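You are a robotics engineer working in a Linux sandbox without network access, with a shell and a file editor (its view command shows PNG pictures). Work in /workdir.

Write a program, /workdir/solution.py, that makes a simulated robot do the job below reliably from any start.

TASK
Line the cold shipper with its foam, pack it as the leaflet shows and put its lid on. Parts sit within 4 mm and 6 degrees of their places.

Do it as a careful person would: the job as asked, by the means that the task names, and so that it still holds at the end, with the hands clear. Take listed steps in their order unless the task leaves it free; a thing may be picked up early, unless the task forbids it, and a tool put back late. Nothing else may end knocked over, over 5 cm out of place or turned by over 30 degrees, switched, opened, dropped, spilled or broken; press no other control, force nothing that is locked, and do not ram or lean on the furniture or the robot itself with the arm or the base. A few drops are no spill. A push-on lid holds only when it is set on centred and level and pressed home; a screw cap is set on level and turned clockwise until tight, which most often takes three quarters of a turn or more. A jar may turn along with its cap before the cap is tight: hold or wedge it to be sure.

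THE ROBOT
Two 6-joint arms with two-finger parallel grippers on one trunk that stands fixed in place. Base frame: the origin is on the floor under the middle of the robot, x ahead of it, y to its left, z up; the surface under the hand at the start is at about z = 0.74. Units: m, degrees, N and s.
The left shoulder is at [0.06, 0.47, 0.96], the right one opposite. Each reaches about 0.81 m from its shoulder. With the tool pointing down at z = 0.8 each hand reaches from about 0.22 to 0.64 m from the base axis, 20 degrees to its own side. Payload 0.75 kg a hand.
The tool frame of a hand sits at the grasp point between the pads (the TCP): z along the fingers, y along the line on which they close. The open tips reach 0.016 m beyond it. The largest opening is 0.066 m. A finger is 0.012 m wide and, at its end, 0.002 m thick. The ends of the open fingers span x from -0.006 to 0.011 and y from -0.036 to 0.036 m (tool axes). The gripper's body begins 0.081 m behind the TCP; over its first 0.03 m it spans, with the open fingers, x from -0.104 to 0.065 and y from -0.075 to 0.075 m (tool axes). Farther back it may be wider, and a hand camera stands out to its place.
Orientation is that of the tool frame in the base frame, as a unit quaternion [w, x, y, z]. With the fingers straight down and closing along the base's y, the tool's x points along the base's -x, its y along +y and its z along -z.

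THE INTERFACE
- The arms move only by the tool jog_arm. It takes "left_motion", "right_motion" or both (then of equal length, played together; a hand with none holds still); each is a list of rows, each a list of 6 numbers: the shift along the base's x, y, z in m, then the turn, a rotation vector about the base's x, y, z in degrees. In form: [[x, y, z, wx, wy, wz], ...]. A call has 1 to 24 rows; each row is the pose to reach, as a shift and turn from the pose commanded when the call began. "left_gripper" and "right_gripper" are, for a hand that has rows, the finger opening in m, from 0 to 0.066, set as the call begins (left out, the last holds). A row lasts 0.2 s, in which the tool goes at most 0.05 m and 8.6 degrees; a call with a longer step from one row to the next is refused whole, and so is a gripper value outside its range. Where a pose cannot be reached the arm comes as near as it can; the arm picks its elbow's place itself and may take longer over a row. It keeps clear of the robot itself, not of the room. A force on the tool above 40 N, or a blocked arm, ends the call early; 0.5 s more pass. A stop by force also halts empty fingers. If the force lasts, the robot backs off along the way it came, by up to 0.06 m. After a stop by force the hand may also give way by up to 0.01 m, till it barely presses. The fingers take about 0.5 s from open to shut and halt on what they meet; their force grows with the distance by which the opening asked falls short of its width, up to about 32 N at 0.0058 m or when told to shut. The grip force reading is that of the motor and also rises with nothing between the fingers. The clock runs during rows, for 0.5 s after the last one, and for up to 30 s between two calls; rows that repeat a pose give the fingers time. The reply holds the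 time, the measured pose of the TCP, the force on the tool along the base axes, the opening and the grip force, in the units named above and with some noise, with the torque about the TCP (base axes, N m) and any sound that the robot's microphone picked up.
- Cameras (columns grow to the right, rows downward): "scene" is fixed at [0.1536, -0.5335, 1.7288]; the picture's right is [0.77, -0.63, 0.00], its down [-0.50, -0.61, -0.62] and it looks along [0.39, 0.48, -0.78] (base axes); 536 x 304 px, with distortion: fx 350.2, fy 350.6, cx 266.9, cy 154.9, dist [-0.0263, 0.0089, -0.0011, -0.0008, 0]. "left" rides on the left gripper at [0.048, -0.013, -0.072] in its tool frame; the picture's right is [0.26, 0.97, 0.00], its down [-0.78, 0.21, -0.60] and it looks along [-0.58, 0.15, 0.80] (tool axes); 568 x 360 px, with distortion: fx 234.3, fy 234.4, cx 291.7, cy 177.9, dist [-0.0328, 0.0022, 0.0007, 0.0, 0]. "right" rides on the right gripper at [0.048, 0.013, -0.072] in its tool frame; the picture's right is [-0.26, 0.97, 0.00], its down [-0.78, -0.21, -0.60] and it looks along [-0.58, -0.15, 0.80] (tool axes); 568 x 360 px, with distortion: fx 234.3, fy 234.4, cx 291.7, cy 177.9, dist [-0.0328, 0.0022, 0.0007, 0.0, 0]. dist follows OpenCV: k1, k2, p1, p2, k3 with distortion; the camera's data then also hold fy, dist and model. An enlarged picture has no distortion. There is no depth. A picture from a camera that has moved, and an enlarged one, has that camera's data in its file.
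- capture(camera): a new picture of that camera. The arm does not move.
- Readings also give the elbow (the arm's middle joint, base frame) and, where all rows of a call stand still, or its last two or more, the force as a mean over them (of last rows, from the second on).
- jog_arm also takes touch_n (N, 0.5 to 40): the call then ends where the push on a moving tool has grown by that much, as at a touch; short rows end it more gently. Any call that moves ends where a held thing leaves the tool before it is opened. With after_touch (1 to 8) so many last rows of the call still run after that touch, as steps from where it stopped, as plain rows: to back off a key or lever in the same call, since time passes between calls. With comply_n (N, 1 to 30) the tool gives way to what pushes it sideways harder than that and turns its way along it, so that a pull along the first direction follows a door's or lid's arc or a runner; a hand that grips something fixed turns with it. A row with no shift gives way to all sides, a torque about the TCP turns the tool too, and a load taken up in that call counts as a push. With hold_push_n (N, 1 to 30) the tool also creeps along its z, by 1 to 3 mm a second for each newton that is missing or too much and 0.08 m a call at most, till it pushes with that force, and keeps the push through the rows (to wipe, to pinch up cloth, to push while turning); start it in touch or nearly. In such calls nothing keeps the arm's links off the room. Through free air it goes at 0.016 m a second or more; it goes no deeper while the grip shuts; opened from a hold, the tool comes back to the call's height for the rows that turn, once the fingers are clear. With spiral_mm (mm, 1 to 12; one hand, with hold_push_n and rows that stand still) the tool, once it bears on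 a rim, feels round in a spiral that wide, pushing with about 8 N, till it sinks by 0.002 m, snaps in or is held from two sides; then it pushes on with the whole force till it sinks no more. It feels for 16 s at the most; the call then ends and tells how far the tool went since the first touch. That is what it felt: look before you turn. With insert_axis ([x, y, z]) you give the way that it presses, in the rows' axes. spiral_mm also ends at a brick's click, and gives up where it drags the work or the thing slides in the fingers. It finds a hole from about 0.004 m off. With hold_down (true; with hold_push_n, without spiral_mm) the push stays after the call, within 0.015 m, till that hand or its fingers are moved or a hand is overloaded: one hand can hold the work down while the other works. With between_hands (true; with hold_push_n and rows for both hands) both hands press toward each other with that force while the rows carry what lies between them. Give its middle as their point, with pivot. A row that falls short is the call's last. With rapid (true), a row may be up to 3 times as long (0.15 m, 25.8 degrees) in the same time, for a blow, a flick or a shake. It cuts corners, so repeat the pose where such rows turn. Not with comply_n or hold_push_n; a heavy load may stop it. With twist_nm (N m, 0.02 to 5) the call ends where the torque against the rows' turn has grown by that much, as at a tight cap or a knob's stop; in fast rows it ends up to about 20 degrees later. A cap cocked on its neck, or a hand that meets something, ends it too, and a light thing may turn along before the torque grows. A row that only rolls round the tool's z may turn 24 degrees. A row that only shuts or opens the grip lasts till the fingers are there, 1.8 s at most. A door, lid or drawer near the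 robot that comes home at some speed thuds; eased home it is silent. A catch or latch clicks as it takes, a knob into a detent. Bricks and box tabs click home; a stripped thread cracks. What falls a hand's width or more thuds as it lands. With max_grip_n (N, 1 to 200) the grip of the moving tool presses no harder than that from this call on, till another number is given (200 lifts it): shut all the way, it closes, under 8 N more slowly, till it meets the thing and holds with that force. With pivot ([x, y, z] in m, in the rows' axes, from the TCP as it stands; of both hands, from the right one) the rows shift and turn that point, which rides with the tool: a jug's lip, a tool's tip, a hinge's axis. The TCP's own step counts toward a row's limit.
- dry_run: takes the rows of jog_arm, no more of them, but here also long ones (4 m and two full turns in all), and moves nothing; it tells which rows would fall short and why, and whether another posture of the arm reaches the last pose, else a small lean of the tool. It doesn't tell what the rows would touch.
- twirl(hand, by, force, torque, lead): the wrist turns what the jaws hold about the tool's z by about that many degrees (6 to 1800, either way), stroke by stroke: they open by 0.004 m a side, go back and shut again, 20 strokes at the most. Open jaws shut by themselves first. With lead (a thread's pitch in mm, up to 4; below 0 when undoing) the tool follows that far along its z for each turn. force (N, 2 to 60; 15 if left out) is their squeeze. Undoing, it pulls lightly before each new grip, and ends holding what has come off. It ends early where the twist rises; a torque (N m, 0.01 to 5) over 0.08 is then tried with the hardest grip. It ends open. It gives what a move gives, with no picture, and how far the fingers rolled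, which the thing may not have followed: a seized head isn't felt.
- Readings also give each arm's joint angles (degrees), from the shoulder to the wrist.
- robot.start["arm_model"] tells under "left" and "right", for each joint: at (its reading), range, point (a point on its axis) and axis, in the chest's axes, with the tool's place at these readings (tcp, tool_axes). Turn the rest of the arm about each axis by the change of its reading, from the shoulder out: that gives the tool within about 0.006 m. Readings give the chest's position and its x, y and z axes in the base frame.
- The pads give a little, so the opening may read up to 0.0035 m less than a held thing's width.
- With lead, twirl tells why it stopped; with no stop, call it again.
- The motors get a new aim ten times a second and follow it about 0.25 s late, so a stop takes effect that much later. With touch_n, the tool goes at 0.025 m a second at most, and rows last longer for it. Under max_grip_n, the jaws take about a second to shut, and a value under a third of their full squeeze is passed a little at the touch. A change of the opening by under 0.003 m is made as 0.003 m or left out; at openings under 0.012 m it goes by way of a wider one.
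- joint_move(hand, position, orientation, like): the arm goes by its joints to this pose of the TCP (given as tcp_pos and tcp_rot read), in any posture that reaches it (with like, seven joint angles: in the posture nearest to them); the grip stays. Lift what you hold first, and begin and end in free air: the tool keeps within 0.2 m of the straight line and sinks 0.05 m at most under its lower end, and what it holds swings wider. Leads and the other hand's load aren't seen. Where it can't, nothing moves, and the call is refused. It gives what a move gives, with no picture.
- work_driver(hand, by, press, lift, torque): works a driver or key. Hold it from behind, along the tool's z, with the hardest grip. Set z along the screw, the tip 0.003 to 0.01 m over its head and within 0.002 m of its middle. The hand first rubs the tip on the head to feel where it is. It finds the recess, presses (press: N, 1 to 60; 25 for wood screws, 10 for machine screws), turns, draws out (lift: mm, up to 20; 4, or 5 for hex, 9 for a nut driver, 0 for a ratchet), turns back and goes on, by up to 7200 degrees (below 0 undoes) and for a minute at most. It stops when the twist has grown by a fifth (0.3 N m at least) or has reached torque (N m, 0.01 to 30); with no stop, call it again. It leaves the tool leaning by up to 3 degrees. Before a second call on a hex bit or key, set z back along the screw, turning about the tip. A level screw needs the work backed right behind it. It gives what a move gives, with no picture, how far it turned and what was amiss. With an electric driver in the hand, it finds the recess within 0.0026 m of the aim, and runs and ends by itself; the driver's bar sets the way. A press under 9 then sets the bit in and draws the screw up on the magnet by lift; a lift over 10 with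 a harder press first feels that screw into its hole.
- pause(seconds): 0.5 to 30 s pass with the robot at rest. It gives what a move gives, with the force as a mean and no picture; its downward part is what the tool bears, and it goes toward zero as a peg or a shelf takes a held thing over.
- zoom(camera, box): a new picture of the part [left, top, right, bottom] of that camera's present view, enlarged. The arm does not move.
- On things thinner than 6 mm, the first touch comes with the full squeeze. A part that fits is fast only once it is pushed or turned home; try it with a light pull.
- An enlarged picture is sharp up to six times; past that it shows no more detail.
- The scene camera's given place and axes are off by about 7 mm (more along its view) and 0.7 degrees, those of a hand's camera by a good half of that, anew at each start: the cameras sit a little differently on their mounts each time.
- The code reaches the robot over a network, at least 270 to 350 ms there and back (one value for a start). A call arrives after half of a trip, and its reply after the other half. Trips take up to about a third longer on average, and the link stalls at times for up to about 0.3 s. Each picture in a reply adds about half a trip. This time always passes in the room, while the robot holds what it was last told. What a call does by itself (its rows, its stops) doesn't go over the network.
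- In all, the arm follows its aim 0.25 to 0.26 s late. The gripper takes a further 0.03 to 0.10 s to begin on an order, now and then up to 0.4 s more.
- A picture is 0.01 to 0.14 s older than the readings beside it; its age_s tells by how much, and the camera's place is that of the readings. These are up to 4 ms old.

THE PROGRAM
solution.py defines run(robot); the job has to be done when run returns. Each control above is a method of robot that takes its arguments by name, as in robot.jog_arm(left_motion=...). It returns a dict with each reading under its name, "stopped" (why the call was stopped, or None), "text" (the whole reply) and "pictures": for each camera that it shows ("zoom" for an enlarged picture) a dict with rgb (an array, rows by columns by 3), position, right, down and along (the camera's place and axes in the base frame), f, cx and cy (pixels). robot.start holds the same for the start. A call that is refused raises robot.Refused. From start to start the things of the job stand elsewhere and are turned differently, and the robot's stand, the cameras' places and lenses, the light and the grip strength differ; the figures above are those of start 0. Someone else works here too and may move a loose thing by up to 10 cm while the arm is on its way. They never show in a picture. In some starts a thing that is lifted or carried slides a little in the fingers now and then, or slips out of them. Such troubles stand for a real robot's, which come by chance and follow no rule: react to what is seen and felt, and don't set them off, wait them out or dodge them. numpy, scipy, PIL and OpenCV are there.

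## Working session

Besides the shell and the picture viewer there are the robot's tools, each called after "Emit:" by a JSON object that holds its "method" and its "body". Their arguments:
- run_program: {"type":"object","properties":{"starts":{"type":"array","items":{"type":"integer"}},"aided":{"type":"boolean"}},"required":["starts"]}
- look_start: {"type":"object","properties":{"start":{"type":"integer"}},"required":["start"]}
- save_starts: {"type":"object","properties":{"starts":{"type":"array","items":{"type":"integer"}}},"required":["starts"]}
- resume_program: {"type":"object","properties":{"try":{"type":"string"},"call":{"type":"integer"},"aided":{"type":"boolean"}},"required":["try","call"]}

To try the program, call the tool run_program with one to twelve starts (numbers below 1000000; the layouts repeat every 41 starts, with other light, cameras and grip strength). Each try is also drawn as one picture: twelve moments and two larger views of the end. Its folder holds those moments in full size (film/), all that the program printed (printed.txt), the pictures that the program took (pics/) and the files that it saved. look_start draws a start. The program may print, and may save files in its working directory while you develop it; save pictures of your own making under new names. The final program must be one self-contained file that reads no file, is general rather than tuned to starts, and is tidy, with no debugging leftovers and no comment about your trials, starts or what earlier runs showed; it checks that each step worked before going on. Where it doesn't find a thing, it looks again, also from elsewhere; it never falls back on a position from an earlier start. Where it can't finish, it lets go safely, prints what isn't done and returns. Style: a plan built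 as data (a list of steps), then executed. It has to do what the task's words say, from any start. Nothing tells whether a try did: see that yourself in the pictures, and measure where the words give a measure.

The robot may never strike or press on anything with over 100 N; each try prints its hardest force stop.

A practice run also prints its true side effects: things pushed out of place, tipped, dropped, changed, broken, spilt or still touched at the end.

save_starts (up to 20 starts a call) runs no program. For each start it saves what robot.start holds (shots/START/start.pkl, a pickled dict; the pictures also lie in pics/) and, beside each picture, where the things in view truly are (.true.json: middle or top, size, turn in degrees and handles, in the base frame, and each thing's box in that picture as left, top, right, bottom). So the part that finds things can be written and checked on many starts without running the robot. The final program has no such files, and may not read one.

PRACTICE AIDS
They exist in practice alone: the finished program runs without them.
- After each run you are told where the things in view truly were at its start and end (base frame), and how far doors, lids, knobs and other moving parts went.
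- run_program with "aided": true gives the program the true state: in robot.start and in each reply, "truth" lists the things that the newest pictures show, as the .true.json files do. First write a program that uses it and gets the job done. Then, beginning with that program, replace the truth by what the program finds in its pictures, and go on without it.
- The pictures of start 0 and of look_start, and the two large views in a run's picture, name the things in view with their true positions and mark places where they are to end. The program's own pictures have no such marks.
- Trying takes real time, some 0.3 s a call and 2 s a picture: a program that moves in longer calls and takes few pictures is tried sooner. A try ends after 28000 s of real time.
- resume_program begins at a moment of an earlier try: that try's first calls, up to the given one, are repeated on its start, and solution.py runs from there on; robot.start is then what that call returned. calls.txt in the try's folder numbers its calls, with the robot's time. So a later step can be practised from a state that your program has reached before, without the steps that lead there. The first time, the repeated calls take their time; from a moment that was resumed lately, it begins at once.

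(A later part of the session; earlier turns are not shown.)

Emit:
{"method": "run_program", "body": {"starts": [142,164,166,168,169,177,179,183,185,190,192,193], "aided": true}}

```text
start 142: the program ran to its end; ended at 878 s after 570 calls; force stops 0; side effects: none; picture: runs/034_start142/film.png
truly, at the start (base frame, m): cold shipper middle [0.545, 0.117, 0.781], turned -114.0 degrees; foam floor pad middle [0.406, 0.432, 0.784], turned 86.0 degrees; long foam panel middle [0.64, 0.43, 0.788], turned -90.0 degrees; short foam panel middle [0.53, 0.494, 0.788], turned -90.0 degrees; ice brick middle [0.403, -0.069, 0.784], turned -91.0 degrees; frozen pesto jar middle [0.38, 0.049, 0.781], turned -96.0 degrees; long foam panel middle [0.585, 0.43, 0.788], turned -90.0 degrees; short foam panel middle [0.53, 0.366, 0.788], turned -90.0 degrees; ice brick middle [0.534, -0.066, 0.784], turned -89.0 degrees; frozen pesto jar middle [0.305, -0.043, 0.781], turned -27.0 degrees; shipper lid middle [0.667, -0.225, 0.768], turned -100.0 degrees
truly, at the end (base frame, m): cold shipper middle [0.426, 0.179, 0.781], turned -24.0 degrees; shipper lid middle [0.425, 0.179, 0.852], turned -24.0 degrees; frozen sausage stromboli middle [0.525, -0.408, 0.756], turned -87.0 degrees
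truly, parts that move: brown pizza box lid flap turns from 90 (shut) to 0 (open) degrees: 0 at the start, 0 to 0 on the way, 0 at the end; brown pizza box left lid wing turns from 90 (shut) to 0 (open) degrees: 0 at the start, 0 to 0 on the way, 0 at the end; brown pizza box lid turns from 90 (shut) to 0 (open) degrees: -0 at the start, -0 to -0 on the way, -0 at the end; brown pizza box left back ear turns from 90 (shut) to 0 (open) degrees: 0 at the start, 0 to 0 on the way, 0 at the end; brown pizza box left side turns from 90 (shut) to 0 (open) degrees: 0 at the start, 0 to 0 on the way, 0 at the end; brown pizza box back wall turns from 90 (shut) to 0 (open) degrees: -0 at the start, -0 to -0 on the way, -0 at the end; brown pizza box right lid wing turns from 90 (shut) to 0 (open) degrees: 0 at the start, 0 to 0 on the way, 0 at the end
calls 570 pics 284 clock 878 real 921 cpu 114

start 164: the program ran to its end; ended at 832 s after 540 calls; force stops 0; side effects: none; picture: runs/034_start164/film.png
truly, at the start (base frame, m): cold shipper middle [0.44, 0.048, 0.781], turned -7.0 degrees; foam floor pad middle [0.391, 0.381, 0.784], turned -84.0 degrees; long foam panel middle [0.64, 0.38, 0.788], turned -90.0 degrees; short foam panel middle [0.53, 0.444, 0.788], turned -90.0 degrees; ice brick middle [0.509, -0.118, 0.784], turned -85.0 degrees; frozen pesto jar middle [0.499, -0.294, 0.781], turned 72.0 degrees; long foam panel middle [0.585, 0.38, 0.788], turned -90.0 degrees; short foam panel middle [0.53, 0.316, 0.788], turned -90.0 degrees; ice brick middle [0.4, -0.111, 0.784], turned -76.0 degrees; frozen pesto jar middle [0.323, -0.246, 0.781], turned -32.0 degrees; shipper lid middle [0.744, -0.284, 0.768], turned -98.0 degrees
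truly, at the end (base frame, m): cold shipper middle [0.364, 0.071, 0.781], turned -98.0 degrees; foam floor pad middle [0.365, 0.071, 0.788], turned -98.0 degrees; long foam panel middle [0.423, 0.063, 0.804], turned -98.0 degrees; short foam panel middle [0.351, -0.033, 0.804], turned -8.0 degrees; ice brick middle [0.353, -0.008, 0.8], turned -98.0 degrees; frozen pesto jar middle [0.36, 0.034, 0.797], turned 54.0 degrees; shipper lid middle [0.363, 0.07, 0.852], turned -98.0 degrees
truly, parts that move: brown pizza box lid flap turns from 90 (shut) to 0 (open) degrees: 0 at the start, 0 to 0 on the way, 0 at the end; brown pizza box left lid wing turns from 90 (shut) to 0 (open) degrees: 0 at the start, 0 to 0 on the way, 0 at the end; brown pizza box lid turns from 90 (shut) to 0 (open) degrees: -0 at the start, -0 to -0 on the way, -0 at the end; brown pizza box left back ear turns from 90 (shut) to 0 (open) degrees: 0 at the start, 0 to 0 on the way, 0 at the end; brown pizza box left side turns from 90 (shut) to 0 (open) degrees: 0 at the start, 0 to 0 on the way, 0 at the end; brown pizza box back wall turns from 90 (shut) to 0 (open) degrees: -0 at the start, -0 to -0 on the way, -0 at the end; brown pizza box right lid wing turns from 90 (shut) to 0 (open) degrees: 0 at the start, 0 to 0 on the way, 0 at the end
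calls 540 pics 281 clock 832 real 892 cpu 114

start 166: the program ran to its end; ended at 845 s after 558 calls; force stops 0; side effects: none; picture: runs/034_start166/film.png
truly, at the start (base frame, m): cold shipper middle [0.485, 0.077, 0.781], turned -43.0 degrees; foam floor pad middle [0.343, 0.394, 0.784], turned -103.0 degrees; long foam panel middle [0.59, 0.38, 0.788], turned -90.0 degrees; short foam panel middle [0.48, 0.444, 0.788], turned -90.0 degrees; ice brick middle [0.385, -0.101, 0.784], turned -85.0 degrees; frozen pesto jar middle [0.404, -0.242, 0.781], turned -71.0 degrees; long foam panel middle [0.535, 0.38, 0.788], turned -90.0 degrees; short foam panel middle [0.48, 0.316, 0.788], turned -90.0 degrees; ice brick middle [0.332, -0.154, 0.784], turned -92.0 degrees; frozen pesto jar middle [0.35, -0.357, 0.781], turned 98.0 degrees; shipper lid middle [0.548, -0.221, 0.768], turned -100.0 degrees
truly, at the end (base frame, m): cold shipper middle [0.319, 0.07, 0.781], turned -89.0 degrees; shipper lid middle [0.319, 0.072, 0.852], turned -89.0 degrees; frozen sausage stromboli middle [0.475, -0.458, 0.756], turned -87.0 degrees; brown pizza box lid flap middle [0.43, -0.542, 0.741], turned to 0.0 degrees (shut 90.0, open 0.0)
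truly, parts that move: brown pizza box lid flap turns from 90 (shut) to 0 (open) degrees: 0 at the start, 0 to 0 on the way, 0 at the end; brown pizza box left lid wing turns from 90 (shut) to 0 (open) degrees: 0 at the start, 0 to 0 on the way, 0 at the end; brown pizza box lid turns from 90 (shut) to 0 (open) degrees: -0 at the start, -0 to -0 on the way, -0 at the end; brown pizza box right lid wing turns from 90 (shut) to 0 (open) degrees: 0 at the start, 0 to 0 on the way, 0 at the end; brown pizza box left back ear turns from 90 (shut) to 0 (open) degrees: 0 at the start, 0 to 0 on the way, 0 at the end; brown pizza box back wall turns from 90 (shut) to 0 (open) degrees: -0 at the start, -0 to -0 on the way, -0 at the end
calls 558 pics 285 clock 845 real 942 cpu 118

start 168: the program ran to its end; ended at 1042 s after 688 calls; force stops 0; side effects: none; picture: runs/034_start168/film.png
truly, at the start (base frame, m): cold shipper middle [0.471, 0.15, 0.781], turned -110.0 degrees; foam floor pad middle [0.4, 0.455, 0.784], turned -81.0 degrees; long foam panel middle [0.64, 0.43, 0.788], turned -90.0 degrees; short foam panel middle [0.53, 0.494, 0.788], turned -90.0 degrees; ice brick middle [0.492, -0.043, 0.784], turned -108.0 degrees; frozen pesto jar middle [0.335, -0.185, 0.781], turned -173.0 degrees; long foam panel middle [0.585, 0.43, 0.788], turned -90.0 degrees; short foam panel middle [0.53, 0.366, 0.788], turned -90.0 degrees; ice brick middle [0.418, -0.124, 0.784], turned -97.0 degrees; frozen pesto jar middle [0.47, -0.237, 0.781], turned -57.0 degrees; shipper lid middle [0.682, -0.209, 0.768], turned 93.0 degrees; frozen sausage stromboli middle [0.525, -0.408, 0.756], turned -87.0 degrees
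truly, at the end (base frame, m): cold shipper middle [0.394, 0.164, 0.781], turned -93.0 degrees; shipper lid middle [0.395, 0.164, 0.852], turned 87.0 degrees
truly, parts that move: brown pizza box left lid wing turns from 90 (shut) to 0 (open) degrees: 0 at the start, 0 to 0 on the way, 0 at the end; brown pizza box lid flap turns from 90 (shut) to 0 (open) degrees: 0 at the start, 0 to 0 on the way, 0 at the end; brown pizza box lid turns from 90 (shut) to 0 (open) degrees: -0 at the start, -0 to -0 on the way, -0 at the end; brown pizza box left back ear turns from 90 (shut) to 0 (open) degrees: 0 at the start, 0 to 0 on the way, 0 at the end; brown pizza box left side turns from 90 (shut) to 0 (open) degrees: 0 at the start, 0 to 0 on the way, 0 at the end; brown pizza box back wall turns from 90 (shut) to 0 (open) degrees: -0 at the start, -0 to -0 on the way, -0 at the end; brown pizza box right lid wing turns from 90 (shut) to 0 (open) degrees: 0 at the start, 0 to 0 on the way, 0 at the end
calls 688 pics 345 clock 1041 real 1118 cpu 153

start 169: the program ran to its end; ended at 999 s after 605 calls; force stops 0; side effects: none; picture: runs/034_start169/film.png
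truly, at the start (base frame, m): cold shipper middle [0.538, 0.046, 0.781], turned 1.0 degrees; foam floor pad middle [0.445, 0.405, 0.784], turned -86.0 degrees; long foam panel middle [0.69, 0.38, 0.788], turned -90.0 degrees; short foam panel middle [0.58, 0.444, 0.788], turned -90.0 degrees; ice brick middle [0.432, -0.109, 0.784], turned -87.0 degrees; frozen pesto jar middle [0.494, -0.257, 0.781], turned -96.0 degrees; long foam panel middle [0.635, 0.38, 0.788], turned -90.0 degrees; short foam panel middle [0.58, 0.316, 0.788], turned -90.0 degrees; ice brick middle [0.462, -0.171, 0.784], turned -75.0 degrees; frozen pesto jar middle [0.405, -0.309, 0.781], turned 90.0 degrees; shipper lid middle [0.631, -0.243, 0.768], turned -93.0 degrees
truly, at the end (base frame, m): cold shipper middle [0.418, 0.121, 0.781], turned -88.0 degrees; foam floor pad middle [0.419, 0.122, 0.788], turned -88.0 degrees; long foam panel middle [0.359, 0.119, 0.804], turned -88.0 degrees; short foam panel middle [0.415, 0.227, 0.804], turned 2.0 degrees; ice brick middle [0.421, 0.044, 0.8], turned -88.0 degrees; frozen pesto jar middle [0.417, 0.158, 0.797], turned 8.0 degrees; long foam panel middle [0.478, 0.124, 0.804], turned -88.0 degrees; short foam panel middle [0.422, 0.017, 0.804], turned 2.0 degrees; ice brick middle [0.416, 0.203, 0.8], turned 92.0 degrees; frozen pesto jar middle [0.419, 0.086, 0.797], turned -170.0 degrees; shipper lid middle [0.417, 0.122, 0.852], turned -88.0 degrees
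truly, parts that move: brown pizza box lid flap turns from 90 (shut) to 0 (open) degrees: 0 at the start, 0 to 0 on the way, 0 at the end; brown pizza box left lid wing turns from 90 (shut) to 0 (open) degrees: 0 at the start, 0 to 0 on the way, 0 at the end; brown pizza box lid turns from 90 (shut) to 0 (open) degrees: -0 at the start, -0 to -0 on the way, -0 at the end; brown pizza box left back ear turns from 90 (shut) to 0 (open) degrees: 0 at the start, 0 to 0 on the way, 0 at the end; brown pizza box left side turns from 90 (shut) to 0 (open) degrees: 0 at the start, 0 to 0 on the way, 0 at the end; brown pizza box back wall turns from 90 (shut) to 0 (open) degrees: -0 at the start, -0 to -0 on the way, -0 at the end; brown pizza box right lid wing turns from 90 (shut) to 0 (open) degrees: 0 at the start, 0 to 0 on the way, 0 at the end
calls 605 pics 293 clock 998 real 1020 cpu 132

start 177: the program ran to its end; ended at 724 s after 485 calls; force stops 0; side effects: none; picture: runs/034_start177/film.png
truly, at the start (base frame, m): cold shipper middle [0.517, 0.013, 0.781], turned 57.0 degrees; foam floor pad middle [0.349, 0.305, 0.784], turned -95.0 degrees; long foam panel middle [0.59, 0.28, 0.788], turned -90.0 degrees; short foam panel middle [0.48, 0.344, 0.788], turned -90.0 degrees; ice brick middle [0.464, -0.193, 0.784], turned -116.0 degrees; frozen pesto jar middle [0.312, -0.323, 0.781], turned 81.0 degrees; long foam panel middle [0.535, 0.28, 0.788], turned -90.0 degrees; short foam panel middle [0.48, 0.216, 0.788], turned -90.0 degrees; ice brick middle [0.338, -0.179, 0.784], turned -103.0 degrees; frozen pesto jar middle [0.333, -0.469, 0.781], turned -56.0 degrees; shipper lid middle [0.613, -0.384, 0.768], turned -155.0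 degrees
truly, at the end (base frame, m): cold shipper middle [0.338, 0.012, 0.781], turned 72.0 degrees; foam floor pad middle [0.338, 0.012, 0.788], turned -109.0 degrees; long foam panel middle [0.394, -0.008, 0.804], turned -108.0 degrees; short foam panel middle [0.304, -0.088, 0.804], turned -19.0 degrees; ice brick middle [0.311, -0.064, 0.8], turned -109.0 degrees; frozen pesto jar middle [0.349, 0.046, 0.797], turned 83.0 degrees; long foam panel middle [0.281, 0.03, 0.804], turned -109.0 degrees; short foam panel middle [0.371, 0.111, 0.804], turned -19.0 degrees; ice brick middle [0.363, 0.087, 0.8], turned -109.0 degrees; frozen pesto jar middle [0.326, -0.023, 0.797], turned 28.0 degrees; shipper lid middle [0.338, 0.011, 0.852], turned -108.0 degrees; frozen sausage stromboli middle [0.475, -0.558, 0.756], turned -87.0 degrees
truly, parts that move: brown pizza box lid flap turns from 90 (shut) to 0 (open) degrees: 0 at the start, 0 to 0 on the way, 0 at the end; brown pizza box left lid wing turns from 90 (shut) to 0 (open) degrees: 0 at the start, 0 to 0 on the way, 0 at the end; brown pizza box left back ear turns from 90 (shut) to 0 (open) degrees: 0 at the start, 0 to 0 on the way, 0 at the end; brown pizza box lid turns from 90 (shut) to 0 (open) degrees: -0 at the start, -0 to -0 on the way, -0 at the end; brown pizza box right lid wing turns from 90 (shut) to 0 (open) degrees: 0 at the start, 0 to 0 on the way, 0 at the end
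trouble: the pesto jar has been moved
trouble: the pesto jar has been moved
calls 485 pics 257 clock 723 real 832 cpu 113

start 179: the program ran to its end; ended at 785 s after 523 calls; force stops 0; side effects: none; picture: runs/034_start179/film.png
truly, at the start (base frame, m): cold shipper middle [0.513, -0.045, 0.781], turned 12.0 degrees; foam floor pad middle [0.361, 0.342, 0.784], turned -104.0 degrees; long foam panel middle [0.59, 0.33, 0.788], turned -90.0 degrees; short foam panel middle [0.48, 0.394, 0.788], turned -90.0 degrees; ice brick middle [0.31, -0.108, 0.784], turned -93.0 degrees; frozen pesto jar middle [0.314, -0.341, 0.781], turned 55.0 degrees; long foam panel middle [0.535, 0.33, 0.788], turned -90.0 degrees; short foam panel middle [0.48, 0.266, 0.788], turned -90.0 degrees; ice brick middle [0.318, -0.199, 0.784], turned -84.0 degrees; frozen pesto jar middle [0.415, -0.309, 0.781], turned -26.0 degrees; shipper lid middle [0.617, -0.328, 0.768], turned 111.0 degrees
truly, at the end (base frame, m): cold shipper middle [0.365, 0.066, 0.781], turned 72.0 degrees; foam floor pad middle [0.366, 0.066, 0.788], turned -108.0 degrees; long foam panel middle [0.422, 0.048, 0.804], turned -108.0 degrees; short foam panel middle [0.335, -0.034, 0.804], turned -18.0 degrees; ice brick middle [0.389, 0.143, 0.8], turned 73.0 degrees; frozen pesto jar middle [0.354, 0.031, 0.797], turned 155.0 degrees; long foam panel middle [0.309, 0.085, 0.804], turned -107.0 degrees; short foam panel middle [0.396, 0.168, 0.804], turned -18.0 degrees; ice brick middle [0.341, -0.01, 0.8], turned -108.0 degrees; frozen pesto jar middle [0.376, 0.102, 0.797], turned -35.0 degrees; shipper lid middle [0.365, 0.065, 0.852], turned -108.0 degrees
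truly, parts that move: brown pizza box lid flap turns from 90 (shut) to 0 (open) degrees: 0 at the start, 0 to 0 on the way, 0 at the end; brown pizza box left lid wing turns from 90 (shut) to 0 (open) degrees: 0 at the start, 0 to 0 on the way, 0 at the end; brown pizza box lid turns from 90 (shut) to 0 (open) degrees: -0 at the start, -0 to -0 on the way, -0 at the end; brown pizza box left back ear turns from 90 (shut) to 0 (open) degrees: 0 at the start, 0 to 0 on the way, 0 at the end; brown pizza box back wall turns from 90 (shut) to 0 (open) degrees: -0 at the start, -0 to -0 on the way, -0 at the end; brown pizza box right lid wing turns from 90 (shut) to 0 (open) degrees: 0 at the start, 0 to 0 on the way, 0 at the end
calls 523 pics 269 clock 785 real 865 cpu 110

start 183: the program ran to its end; ended at 928 s after 565 calls; force stops 0; side effects: none; picture: runs/034_start183/film.png
truly, at the start (base frame, m): cold shipper middle [0.545, 0.117, 0.781], turned -114.0 degrees; foam floor pad middle [0.406, 0.432, 0.784], turned 86.0 degrees; long foam panel middle [0.64, 0.43, 0.788], turned -90.0 degrees; short foam panel middle [0.53, 0.494, 0.788], turned -90.0 degrees; ice brick middle [0.403, -0.069, 0.784], turned -91.0 degrees; frozen pesto jar middle [0.38, 0.049, 0.781], turned -96.0 degrees; long foam panel middle [0.585, 0.43, 0.788], turned -90.0 degrees; short foam panel middle [0.53, 0.366, 0.788], turned -90.0 degrees; ice brick middle [0.534, -0.066, 0.784], turned -89.0 degrees; frozen pesto jar middle [0.305, -0.043, 0.781], turned -27.0 degrees; shipper lid middle [0.667, -0.225, 0.768], turned -100.0 degrees; frozen sausage stromboli middle [0.525, -0.408, 0.756], turned -87.0 degrees
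truly, at the end (base frame, m): cold shipper middle [0.413, 0.178, 0.781], turned -25.0 degrees; shipper lid middle [0.413, 0.178, 0.852], turned -25.0 degrees; frozen sausage stromboli middle [0.525, -0.408, 0.756], turned -87.0 degrees
truly, parts that move: brown pizza box lid flap turns from 90 (shut) to 0 (open) degrees: 0 at the start, 0 to 0 on the way, 0 at the end; brown pizza box left lid wing turns from 90 (shut) to 0 (open) degrees: 0 at the start, 0 to 0 on the way, 0 at the end; brown pizza box lid turns from 90 (shut) to 0 (open) degrees: -0 at the start, -0 to -0 on the way, -0 at the end; brown pizza box left back ear turns from 90 (shut) to 0 (open) degrees: 0 at the start, 0 to 0 on the way, 0 at the end; brown pizza box left side turns from 90 (shut) to 0 (open) degrees: 0 at the start, 0 to 0 on the way, 0 at the end; brown pizza box back wall turns from 90 (shut) to 0 (open) degrees: -0 at the start, -0 to -0 on the way, -0 at the end; brown pizza box right lid wing turns from 90 (shut) to 0 (open) degrees: 0 at the start, 0 to 0 on the way, 0 at the end
calls 565 pics 276 clock 928 real 942 cpu 114

start 185: the program ran to its end; ended at 954 s after 599 calls; force stops 0; side effects: none; picture: runs/034_start185/film.png
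truly, at the start (base frame, m): cold shipper middle [0.483, 0.119, 0.781], turned -163.0 degrees; foam floor pad middle [0.421, 0.374, 0.784], turned -89.0 degrees; long foam panel middle [0.64, 0.38, 0.788], turned -90.0 degrees; short foam panel middle [0.53, 0.444, 0.788], turned -90.0 degrees; ice brick middle [0.355, -0.045, 0.784], turned -114.0 degrees; frozen pesto jar middle [0.443, -0.261, 0.781], turned 165.0 degrees; long foam panel middle [0.585, 0.38, 0.788], turned -90.0 degrees; short foam panel middle [0.53, 0.316, 0.788], turned -90.0 degrees; ice brick middle [0.437, -0.174, 0.784], turned -119.0 degrees; frozen pesto jar middle [0.614, -0.043, 0.781], turned -174.0 degrees; shipper lid middle [0.646, -0.233, 0.768], turned -98.0 degrees; cold shipper leaflet middle [0.807, 0.131, 0.873], turned -90.0 degrees
truly, at the end (base frame, m): cold shipper middle [0.425, 0.133, 0.781], turned -178.0 degrees; shipper lid middle [0.424, 0.133, 0.852], turned 3.0 degrees; frozen sausage stromboli middle [0.525, -0.458, 0.756], turned -87.0 degrees
truly, parts that move: brown pizza box lid flap turns from 90 (shut) to 0 (open) degrees: 0 at the start, 0 to 0 on the way, 0 at the end; brown pizza box left lid wing turns from 90 (shut) to 0 (open) degrees: 0 at the start, 0 to 0 on the way, 0 at the end; brown pizza box lid turns from 90 (shut) to 0 (open) degrees: -0 at the start, -0 to -0 on the way, -0 at the end; brown pizza box left back ear turns from 90 (shut) to 0 (open) degrees: 0 at the start, 0 to 0 on the way, 0 at the end; brown pizza box left side turns from 90 (shut) to 0 (open) degrees: 0 at the start, 0 to 0 on the way, 0 at the end; brown pizza box back wall turns from 90 (shut) to 0 (open) degrees: -0 at the start, -0 to -0 on the way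, -0 at the end; brown pizza box right lid wing turns from 90 (shut) to 0 (open) degrees: 0 at the start, 0 to 0 on the way, 0 at the end
calls 599 pics 297 clock 953 real 972 cpu 121

start 190: the program ran to its end; ended at 1209 s after 715 calls; force stops 0; side effects: none; picture: runs/034_start190/film.png
truly, at the start (base frame, m): cold shipper middle [0.47, 0.086, 0.781], turned -9.0 degrees; foam floor pad middle [0.412, 0.391, 0.784], turned -86.0 degrees; long foam panel middle [0.64, 0.38, 0.788], turned -90.0 degrees; short foam panel middle [0.53, 0.444, 0.788], turned -90.0 degrees; ice brick middle [0.42, -0.088, 0.784], turned -86.0 degrees; frozen pesto jar middle [0.443, -0.264, 0.781], turned -84.0 degrees; long foam panel middle [0.585, 0.38, 0.788], turned -90.0 degrees; short foam panel middle [0.53, 0.316, 0.788], turned -90.0 degrees; ice brick middle [0.447, -0.156, 0.784], turned -108.0 degrees; frozen pesto jar middle [0.398, -0.351, 0.781], turned 138.0 degrees; shipper lid middle [0.604, -0.165, 0.768], turned -99.0 degrees
truly, at the end (base frame, m): cold shipper middle [0.38, 0.266, 0.781], turned -100.0 degrees; shipper lid middle [0.38, 0.267, 0.852], turned -101.0 degrees
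truly, parts that move: brown pizza box lid flap turns from 90 (shut) to 0 (open) degrees: 0 at the start, 0 to 0 on the way, 0 at the end; brown pizza box left lid wing turns from 90 (shut) to 0 (open) degrees: 0 at the start, 0 to 0 on the way, 0 at the end; brown pizza box left back ear turns from 90 (shut) to 0 (open) degrees: 0 at the start, 0 to 0 on the way, 0 at the end; brown pizza box lid turns from 90 (shut) to 0 (open) degrees: -0 at the start, -0 to -0 on the way, -0 at the end; brown pizza box back wall turns from 90 (shut) to 0 (open) degrees: -0 at the start, -0 to -0 on the way, -0 at the end; brown pizza box right lid wing turns from 90 (shut) to 0 (open) degrees: 0 at the start, 0 to 0 on the way, 0 at the end; brown pizza box left side turns from 90 (shut) to 0 (open) degrees: 0 at the start, 0 to 0 on the way, 0 at the end
trouble: stopped in row 5 (left hand): the held thing left the tool; the commanded pose is now the measured one
trouble: the ice brick has been moved
calls 715 pics 377 clock 1209 real 1211 cpu 176

start 192: the program ran to its end; ended at 993 s after 608 calls; force stops 0; side effects: none; picture: runs/034_start192/film.png
truly, at the start (base frame, m): cold shipper middle [0.527, 0.035, 0.781], turned -110.0 degrees; foam floor pad middle [0.418, 0.323, 0.784], turned -90.0 degrees; long foam panel middle [0.64, 0.33, 0.788], turned -90.0 degrees; short foam panel middle [0.53, 0.394, 0.788], turned -90.0 degrees; ice brick middle [0.451, -0.151, 0.784], turned -71.0 degrees; frozen pesto jar middle [0.361, -0.083, 0.781], turned 5.0 degrees; long foam panel middle [0.585, 0.33, 0.788], turned -90.0 degrees; short foam panel middle [0.53, 0.266, 0.788], turned -90.0 degrees; ice brick middle [0.436, -0.216, 0.784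], turned -80.0 degrees; frozen pesto jar middle [0.427, -0.317, 0.781], turned -146.0 degrees; shipper lid middle [0.602, -0.305, 0.768], turned -91.0 degrees
truly, at the end (base frame, m): cold shipper middle [0.404, 0.096, 0.781], turned 176.0 degrees; shipper lid middle [0.404, 0.096, 0.852], turned -4.0 degrees
truly, parts that move: brown pizza box lid flap turns from 90 (shut) to 0 (open) degrees: 0 at the start, 0 to 0 on the way, 0 at the end; brown pizza box left lid wing turns from 90 (shut) to 0 (open) degrees: 0 at the start, 0 to 0 on the way, 0 at the end; brown pizza box left back ear turns from 90 (shut) to 0 (open) degrees: 0 at the start, 0 to 0 on the way, 0 at the end; brown pizza box lid turns from 90 (shut) to 0 (open) degrees: -0 at the start, -0 to -0 on the way, -0 at the end; brown pizza box back wall turns from 90 (shut) to 0 (open) degrees: -0 at the start, -0 to -0 on the way, -0 at the end; brown pizza box right lid wing turns from 90 (shut) to 0 (open) degrees: 0 at the start, 0 to 0 on the way, 0 at the end
calls 608 pics 296 clock 993 real 1036 cpu 124

start 193: the program ran to its end; ended at 549 s after 332 calls; force stops 0; side effects: none; picture: runs/034_start193/film.png
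truly, at the start (base frame, m): cold shipper middle [0.416, 0.162, 0.781], turned 110.0 degrees; foam floor pad middle [0.388, 0.438, 0.784], turned -85.0 degrees; long foam panel middle [0.64, 0.43, 0.788], turned -90.0 degrees; short foam panel middle [0.53, 0.494, 0.788], turned -90.0 degrees; ice brick middle [0.423, -0.017, 0.784], turned -72.0 degrees; frozen pesto jar middle [0.438, -0.249, 0.781], turned 49.0 degrees; long foam panel middle [0.585, 0.43, 0.788], turned -90.0 degrees; short foam panel middle [0.53, 0.366, 0.788], turned -90.0 degrees; ice brick middle [0.379, -0.126, 0.784], turned -98.0 degrees; frozen pesto jar middle [0.353, -0.212, 0.781], turned -99.0 degrees; shipper lid middle [0.591, -0.208, 0.768], turned -94.0 degrees
truly, at the end (base frame, m): cold shipper middle [0.4, 0.252, 0.781], turned 106.0 degrees; foam floor pad middle [0.401, 0.252, 0.788], turned -74.0 degrees; long foam panel middle [0.342, 0.235, 0.804], turned -74.0 degrees; short foam panel middle [0.371, 0.353, 0.804], turned -164.0 degrees; ice brick middle [0.4, -0.005, 0.751], turned 104.0 degrees; frozen pesto jar middle [0.438, -0.249, 0.781], turned 49.0 degrees; long foam panel middle [0.458, 0.267, 0.804], turned -74.0 degrees; short foam panel middle [0.429, 0.15, 0.804], turned 16.0 degrees; ice brick middle [0.423, 0.175, 0.8], turned -74.0 degrees; frozen pesto jar middle [0.353, -0.212, 0.781], turned -99.0 degrees; shipper lid middle [0.591, -0.208, 0.768], turned -94.0 degrees; frozen sausage stromboli middle [0.525, -0.408, 0.756], turned -87.0 degrees; brown pizza box lid flap middle [0.48, -0.492, 0.741], turned to 0.0 degrees (shut 90.0, open 0.0)
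truly, parts that move: brown pizza box lid flap turns from 90 (shut) to 0 (open) degrees: 0 at the start, 0 to 0 on the way, 0 at the end; brown pizza box left lid wing turns from 90 (shut) to 0 (open) degrees: 0 at the start, 0 to 0 on the way, 0 at the end; brown pizza box lid turns from 90 (shut) to 0 (open) degrees: -0 at the start, -0 to -0 on the way, -0 at the end; brown pizza box left back ear turns from 90 (shut) to 0 (open) degrees: 0 at the start, 0 to 0 on the way, 0 at the end; brown pizza box left side turns from 90 (shut) to 0 (open) degrees: 0 at the start, 0 to 0 on the way, 0 at the end; brown pizza box back wall turns from 90 (shut) to 0 (open) degrees: -0 at the start, -0 to -0 on the way, -0 at the end; brown pizza box right lid wing turns from 90 (shut) to 0 (open) degrees: 0 at the start, 0 to 0 on the way, 0 at the end
trouble: stopped in row 4 (left hand): the held thing left the tool; the commanded pose is now the measured one
trouble: the cold shipper has been moved
calls 332 pics 174 clock 548 real 600 cpu 92
```

```bash
cd /workdir && cat src/g_track.py; tail -30 runs/034_start193/log.txt | cut -c1-260; cat runs/034_start193/printed.txt | cut -c1-1500
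```

```text
# ---------------------------------------------------------------- fitting shapes to edges

class Outline:
    """Points on the edges of some frames that a picture should show."""

    def __init__(self, belief, frames, picture):
        self.picture = picture
        camera = picture.camera.world()
        eye, R, f = camera[:3, 3], camera[:3, :3], picture.f[0]
        points, along, owner = self.sample(frames, eye, f)
        local, along = (points - eye) @ R, along @ R
        depth = np.maximum(local[:, 2], 1e-3)
        plane = local[:, :2] / depth[:, None]
        tangent = along[:, :2] - plane * along[:, 2:]
        seen = (depth > 0.02) & picture.contains(picture.pixels(np.clip(plane, -9, 9)), 4)
        seen = np.flatnonzero(seen & (np.linalg.norm(tangent, axis=1) > 0.15))
        across = unit(tangent) @ [[0, 1], [-1, 0]]

        steps = np.array([-2.2, -0.2, 0, 0.2, 2.2])[:, None, None] / f
        rays = np.insert((plane[seen] + steps * across[seen]).reshape(-1, 2), 2, 1, axis=1)
        reach, material, normal, met = (
            a.reshape(5, len(seen), *a.shape[1:]) for a in belief.cast(eye, rays @ R.T))
        clear = (np.maximum(reach[1], reach[3]) > depth[seen] - 1.5 * MM) & (met.min(0) >= 0)
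        clear &= (reach[2] > depth[seen] - 0.5 * MM) | (met[2] == 0)
        clear &= (material[0] == material[1]) & (material[3] == material[4])
        bold = material[1] != material[3]
        alone = np.minimum(np.sum(normal[0] * normal[1], 1), np.sum(normal[3] * normal[4], 1)) > 0.9
        fold = (np.sum(normal[1] * normal[3], 1) < 0.6) | (np.abs(reach[1] - reach[3]) > 0.02)
        chosen = clear & (bold | alone & fold & (material[1] != ROBOT))
        keep = seen[chosen]

        self.points, self.owner = points[keep], owner[keep]
        self.plane, self.across, self.bold = plane[keep], across[keep], bold[chosen]
        self.scale = f / depth[keep]
        self.sides = material[[1, 3]][:, chosen]
        self.behind = reach[[1, 3]][:, chosen] > depth[keep] + 4 * MM
        light = np.log(ALBEDO[material] * (1.6 + normal[..., 2]))
        self.brighter = (light[3] - light[1])[chosen]

        pull = np.c_[self.across, -np.sum(self.across * self.plane, 1)] @ R.T * self.scale[:, None]
        wrench = np.c_[pull, np.cross(self.points, pull)]
        self.pull = pull
        self.jacobian = -wrench @ picture.camera.twists()
        for k, frame in enumerate(frames):
            mine = self.owner == k
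            self.jacobian[mine] += wrench[mine] @ frame.twists()
            own = apply(np.linalg.inv(frame.shape()), self.points[mine])[:, frame.soft_axis]
            self.jacobian[mine, frame.slot.stop - 1] += own * (
                pull[mine] @ frame.world()[:3, frame.soft_axis])

    @staticmethod
    def sample(frames, eye, f):
        """Points every few pixels along the edges, their directions and their frames."""
        ends, owner = [], []
        for k, frame in enumerate(frames):
            shape = frame.shape()
            local_eye = apply(np.linalg.inv(shape), eye)
            for solid in frame.solids:
                if solid.exact:
                    ends.append(apply(shape, solid.edges(local_eye)))
                    owner += [k] * len(ends[-1])
        ends = np.concatenate(ends)
        away = np.linalg.norm(ends - eye, axis=2)
        span = f * np.linalg.norm(np.diff(unit(ends - eye), axis=1)[:, 0], axis=1)
        counts = (span / np.clip(span.sum() / 500, 2.5, 8) + 0.6).astype(int)
        edge = np.repeat(np.arange(len(ends)), counts)
        share = (np.arange(len(edge)) - (np.cumsum(counts) - counts)[edge] + 0.5) / counts[edge]
        share = share * away[edge, 0] / (share * away[edge, 0] + (1 - share) * away[edge, 1])
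        way = ends[edge, 1] - ends[edge, 0]
        return ends[edge, 0] + share[:, None] * way, unit(way), np.array(owner)[edge]

    def evidence(self, reach):
        """How much like its edge each step across looks, and where exactly that edge lies."""
        picture, steps = self.picture, np.arange(-reach - 3, reach + 4)
        across = self.across[:, None] / picture.f[0]
        line = self.plane[:, None] + steps[:, None] * across
        lines = [picture.pixels(line + k * across @ [[0, 1], [-1, 0]]) for k in (-1.5, 0, 1.5)]
        colour = np.mean([picture.colours(pixels) for pixels in lines], 0)
        change = (colour[:, 2:] - colour[:, :-2]) / 2
        slope = np.linalg.norm(change, axis=2)
        before, here, after = slope[:, 1:-3], slope[:, 2:-2], slope[:, 3:-1]
        place = steps[3:-3] + np.clip(
            0.5 * (after - before) / np.maximum(2 * here - before - after, 1e-6), -0.5, 0.5)
        level = 2.5 + 0.025 * colour[:, 3:-3].mean(2)
        score = (here >= before) * (here > after) * here ** 2 / (here ** 2 + level ** 2)
        score *= 0.75 + 0.25 * np.minimum(here / (6 * level), 1)

        parts = [slice(0, -6), slice(6, None)], [slice(1, -5), slice(5, -1)]
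        chance = [np.mean([picture.chances(pixels, side[:, None], 1) for pixels in lines], 0)
                  for side in self.sides]
        for k in (0, 1):
            fits = np.maximum(*(chance[k][:, part[k]] for part in parts))
            other = np.minimum(*(chance[1 - k][:, part[k]] for part in parts))
            vague = np.isin(self.sides[k], (BENCH, UNKNOWN, PESTO)) | self.behind[k] & self.bold
            fits = np.maximum(fits, vague[:, None] * 0.7 * (1 - other))
            score *= 0.08 + 0.92 * np.minimum(1.6 * fits, 1)
        grey = np.isin(self.sides, (FOAM, TRAY)).all(0) | ~self.bold
        wrong = change[:, 2:-2].sum(2) * self.brighter[:, None] < 0
        score[wrong & (grey & (np.abs(self.brighter) > 0.25))[:, None]] *= 0.3
        return score * picture.contains(lines[1][:, 3:-3]), place


def align(A, origin, score, place, weight, guesses, widths):
    """Slide each guess to the edges near it, ever more narrowly; return the best one."""
    reach, rows = score.shape[1] // 2, np.arange(len(A))
    for width in widths:
        bell = np.exp(-0.5 * (np.arange(-int(3 * width) - 1, int(3 * width) + 2) / width) ** 2)
        mass = ndimage.convolve1d(score, bell, axis=1, mode="constant")
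        sharp = ndimage.convolve1d(score ** 2, bell, axis=1, mode="constant")
        aim = ndimage.convolve1d(score ** 2 * place, bell, axis=1, mode="constant") / (sharp + 1e-9)
        mass[:, [0, -1]] = 0
        worth = np.log(0.15 + np.minimum(mass, 1))

        def cells(guesses):
            return np.clip(np.rint(guesses @ A.T - origin) + reach, 0, 2 * reach).astype(int)

        def best(guesses, count):
            merit = 2 * worth[rows, cells(guesses)] @ weight - 0.5 * np.sum(guesses ** 2, 1)
            return guesses[np.argsort(-merit)[:count]]

        guesses = best(guesses, 40)
        for _ in range(4):
            cell = cells(guesses)
            trust = weight * mass[rows, cell] / (mass[rows, cell] + 0.25) * 4 / max(width, 1)
            information = (trust[:, None] * A.T) @ A + np.eye(A.shape[1])
            pull = (trust * (aim[rows, cell] + origin)) @ A
            guesses = np.linalg.solve(information, pull[..., None])[..., 0]
    return best(guesses, 1)[0]


class Fit:
    """The best match of some frames' edges to pictures, within what the belief allows."""

    def __init__(self, belief, frames, pictures, within=0.025):
        self.belief, self.frames, self.unseen = belief, frames, []
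        self.quality = self.support = self.surprise = self.weakest = 0.0
        values, vectors = np.linalg.eigh(belief.cov)
        self.root = vectors * np.sqrt(np.maximum(values, 0))
        for turn in range(7):
            self.outlines = [Outline(belief, frames, picture) for picture in pictures]
            self.outlines = [o for o in self.outlines if len(o.points) >= 8]
            if not self.outlines:
                self.quality = self.support = 0.0
                break
            if self.improve(0 if turn else within) < (0.7 if turn else 0.3):
                break
        self.trial, belief.trial = belief.trial, np.zeros(len(belief.trial))

    def gather(self, name):
        return np.concatenate([getattr(outline, name) for outline in self.outlines])

    def improve(self, within):
        """One round of matching; returns how far it moved the edges, in pixels."""
        H, scale = self.gather("jacobian"), self.gather("scale")
        U, sizes, Vt = np.linalg.svd(H @ self.root, full_matrices=False)
        rank = max(1, int(np.sum(sizes > 0.02)))
        A, self.basis = U[:, :rank] * sizes[:rank], self.root @ Vt[:rank].T
        origin = H @ self.belief.trial
        step = np.minimum(1, max(2, within * np.median(scale)) * np.sqrt(len(A)) / sizes[:rank])
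        doubt = np.percentile(np.linalg.norm(A * step, axis=1), 90)
        reach = int(np.clip(3 * doubt + 5, 7, 90 if within else 12))
        score, place = (np.concatenate(a) for a in zip(*(o.evidence(reach) for o in self.outlines)))
        share = np.concatenate([np.where(o.bold, 1, 0.5) * min(0.5, 50 / len(o.bold))
                                for o in self.outlines])

        guess = np.linalg.lstsq(A, origin, rcond=None)[0][None]
        count = int(np.clip(60 * doubt ** 2, 200, 4000)) if within else 60
        others = guess + step * np.random.default_rng(0).normal(size=(count, rank))
        widths = [w for w in (12, 6, 3) if w <= reach / 4] + [1.6, 0.9]
        found = align(A, origin, score, place, share, np.r_[guess, others], widths)

        noise = 0.45 ** 2 + (0.3 * MM * scale) ** 2
        for _ in range(4):
            miss = place - (A @ found - origin)[:, None]
            match = score * np.exp(-0.5 * miss ** 2 / (0.8 + 2 * noise[:, None]))
            self.match = match.max(1)
            aim = place[np.arange(len(A)), match.argmax(1)]
            trust = share * self.match / (self.match + 0.2) / noise
            self.information = (trust * A.T) @ A + np.eye(rank)
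            found = np.linalg.solve(self.information, (trust * (aim + origin)) @ A)
        self.belief.trial = self.basis @ found

        weight, hits = np.where(self.gather("bold"), 1, 0.3), np.minimum(self.match / 0.5, 1)
        lacking = np.bincount(self.gather("owner"), weight * (0.4 - hits), len(self.frames))
        self.unseen = [frame for frame, lack in zip(self.frames, lacking) if lack > 3]
        share, matched = share * weight, share * weight * hits
        self.support, self.surprise = matched.sum(), np.linalg.norm(found)
        self.quality = self.support / share.sum() - 0.03 * max(self.surprise - 5, 0)
        facing = (unit(self.gather("pull")[:, :2]) @ [np.cos(AROUND), np.sin(AROUND)]) ** 4
        self.weakest = np.min((matched @ facing + 0.5) / (share @ facing + 0.5))
        return np.percentile(np.abs(A @ found - origin), 90)

    def good(self, quality=0.55):
        """Most edges were found, and so were the edges of every direction."""
        return self.quality > quality and self.weakest > quality - 0.2 and self.support > 6

    def accept(self):
        gain = np.eye(len(self.information)) - np.linalg.inv(self.information)
        self.belief.trial = self.trial
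        self.belief.commit(self.belief.cov - self.basis @ gain @ self.basis.T)

[305 507]  glide l (438 101 853) by (-1 0 1) miss (-0.4 -0.3 -0.8 0.1 0.2 0.1) F (6 -5 -5) w15.8
[308 507]   fit cold shipper ['l159', 's160', 'r161'] q0.83 w0.78 s59 z1.8  d(0.1 0.2 0.0 0.0 0.0 -0.0)  err(2.8 -2.9 -0.0) yaw -0.7 tilt 0.0/0
[308 507]   mem co:87/214 fo:64/39 lo:84/28 lo:76/55 sh:92/19 sh:91/9
[308 507]   fit ice brick ['l159', 's160', 'r161'] q0.97 w0.97 s61 z0.9  d(-0.0 -0.0 0.0 -0.1 0.0 0.1)  err(1.6 -2.3 -1.3) yaw -0.7 tilt 0.4/1
[308 507] REL est(79.7 0.5 61.7) yaw -0.0 tilt 0.4 true(80.7 0.4 63.0) yaw 0 tilt 1
[311 514]  glide l (438 101 896) by (0 0 42) miss (0.3 0.6 0.3 0.3 0.0 0.1) F (0 1 -6) w43.0
[314 514]   fit cold shipper ['l162', 's163', 'r164'] q0.91 w0.88 s78 z2.0  d(0.2 -0.0 -0.0 0.0 -0.0 -0.0)  err(2.8 -3.2 -0.0) yaw -0.7 tilt 0.0/0
[314 514]   mem co:88/211 fo:72/39 ic:97/66 lo:88/50 lo:85/66 sh:97/48 sh:94/16
[314 514] PLACED ice brick est(80.1 -0.0 59.9) yaw -0.0 tilt 0.4 true(80.7 0.4 60.0) yaw 0 tilt 0
[314 514] GRASP cold shipper left (0.348 0.189 0.816) head -74 lean 0 w22
[315 523]  glide l (348 189 908) by (-89 88 11) miss (-0.2 -0.3 -0.4 -0.2 -0.4 0.1) F (0 1 -4) w66.0
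[317 523]   fit cold shipper ['l165', 'r166'] q0.90 w0.89 s53 z2.8  d(0.3 0.5 -0.0 0.0 -0.0 0.0)  err(3.3 -3.3 -0.0) yaw -0.6 tilt 0.0/0
[317 523]   mem co:88/165 fo:86/113 ic:96/25 lo:90/56 lo:77/57 sh:92/27 sh:97/29
[320 523]   fit cold shipper ['s167', 'l168', 'r169'] q0.90 w0.83 s68 z1.7  d(0.3 0.0 -0.0 0.0 -0.0 -0.0)  err(3.4 -3.5 -0.0) yaw -0.6 tilt 0.0/0
[320 523]   mem co:92/102 fo:85/108 ic:96/23 lo:88/40 lo:74/46 sh:94/20 sh:88/18
[320 523]   fit shipper lid ['s167', 'l168', 'r169'] q0.94 w0.93 s111 z1.9  d(0.9 0.5 0.0 0.0 -0.0 -0.1)  err(0.4 -5.4 0.0) yaw -0.5 tilt 0.0/0
[320 523]   fit ice brick ['s167', 'l168', 'r169'] q1.00 w1.00 s83 z2.3  d(-0.4 -0.0 -0.7 -0.0 -0.2 0.0)  err(1.8 -3.3 0.0) yaw -0.6 tilt 90.0/90
[320 523]   fit pesto jar ['s167', 'l168', 'r169'] q1.00 w0.99 s63 z1.1  d(-0.1 0.0 -0.0 -0.0 -0.0 0.1)  err(0.2 -4.1 -0.4) yaw 0.0 tilt 0.0/0
[320 523]   fit pesto jar ['s167', 'l168', 'r169'] q0.99 w0.98 s64 z1.0  d(-0.1 0.5 -0.0 -0.0 0.0 -0.2)  err(-0.3 -3.7 -0.4) yaw 0.0 tilt 0.0/0
[321 528]  glide l (349 189 883) by (2 -1 -25) miss (1.0 -0.2 0.0 -0.2 0.1 0.1) F (1 0 3) w48.0
[322 529]  glide l (349 189 873) by (1 -0 -10) miss (-0.0 0.6 0.3 -0.1 0.1 0.1) F (1 -1 2) w48.0
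[323 529]   fit cold shipper ['l170'] q0.91 w0.89 s32 z1.3  d(0.1 0.3 0.0 0.0 0.0 0.0)  err(3.6 -3.5 -0.0) yaw -0.6 tilt 0.0/0
[323 529]   mem co:97/53 fo:86/103 ic:95/17 lo:89/6 lo:83/35 sh:98/15 sh:98/5
[324 533]  glide l (349 189 816) by (0 1 -56) miss (-0.3 -0.4 -0.5 -0.1 -0.3 -0.2) F (0 -1 4) w48.0
[325 533]   fit cold shipper ['l171'] q0.89 w0.88 s32 z0.7  d(-0.0 0.1 0.0 -0.0 0.0 -0.0)  err(3.8 -3.5 -0.0) yaw -0.6 tilt 0.0/0
[325 533]   mem co:85/62 fo:89/59 ic:100/15 lo:82/32 sh:100/0
[327 542]  glide l (333 264 818) by (-16 76 2) miss (0.1 0.8 0.2 0.1 -0.1 0.1) F (5 -6 -5) w14.5
[330 548]  glide l (333 264 893) by (0 0 75) miss (-1.0 1.3 -0.1 0.1 -0.0 -0.2) F (0 -0 -4) w47.5
[332 548] PRINT calls 332 pics 174 clock 548 real 600 cpu 92
trouble: stopped in row 4 (left hand): the held thing left the tool; the commanded pose is now the measured one
trouble: the cold shipper has been moved
calls 332 pics 174 clock 548 real 600 cpu 92
```

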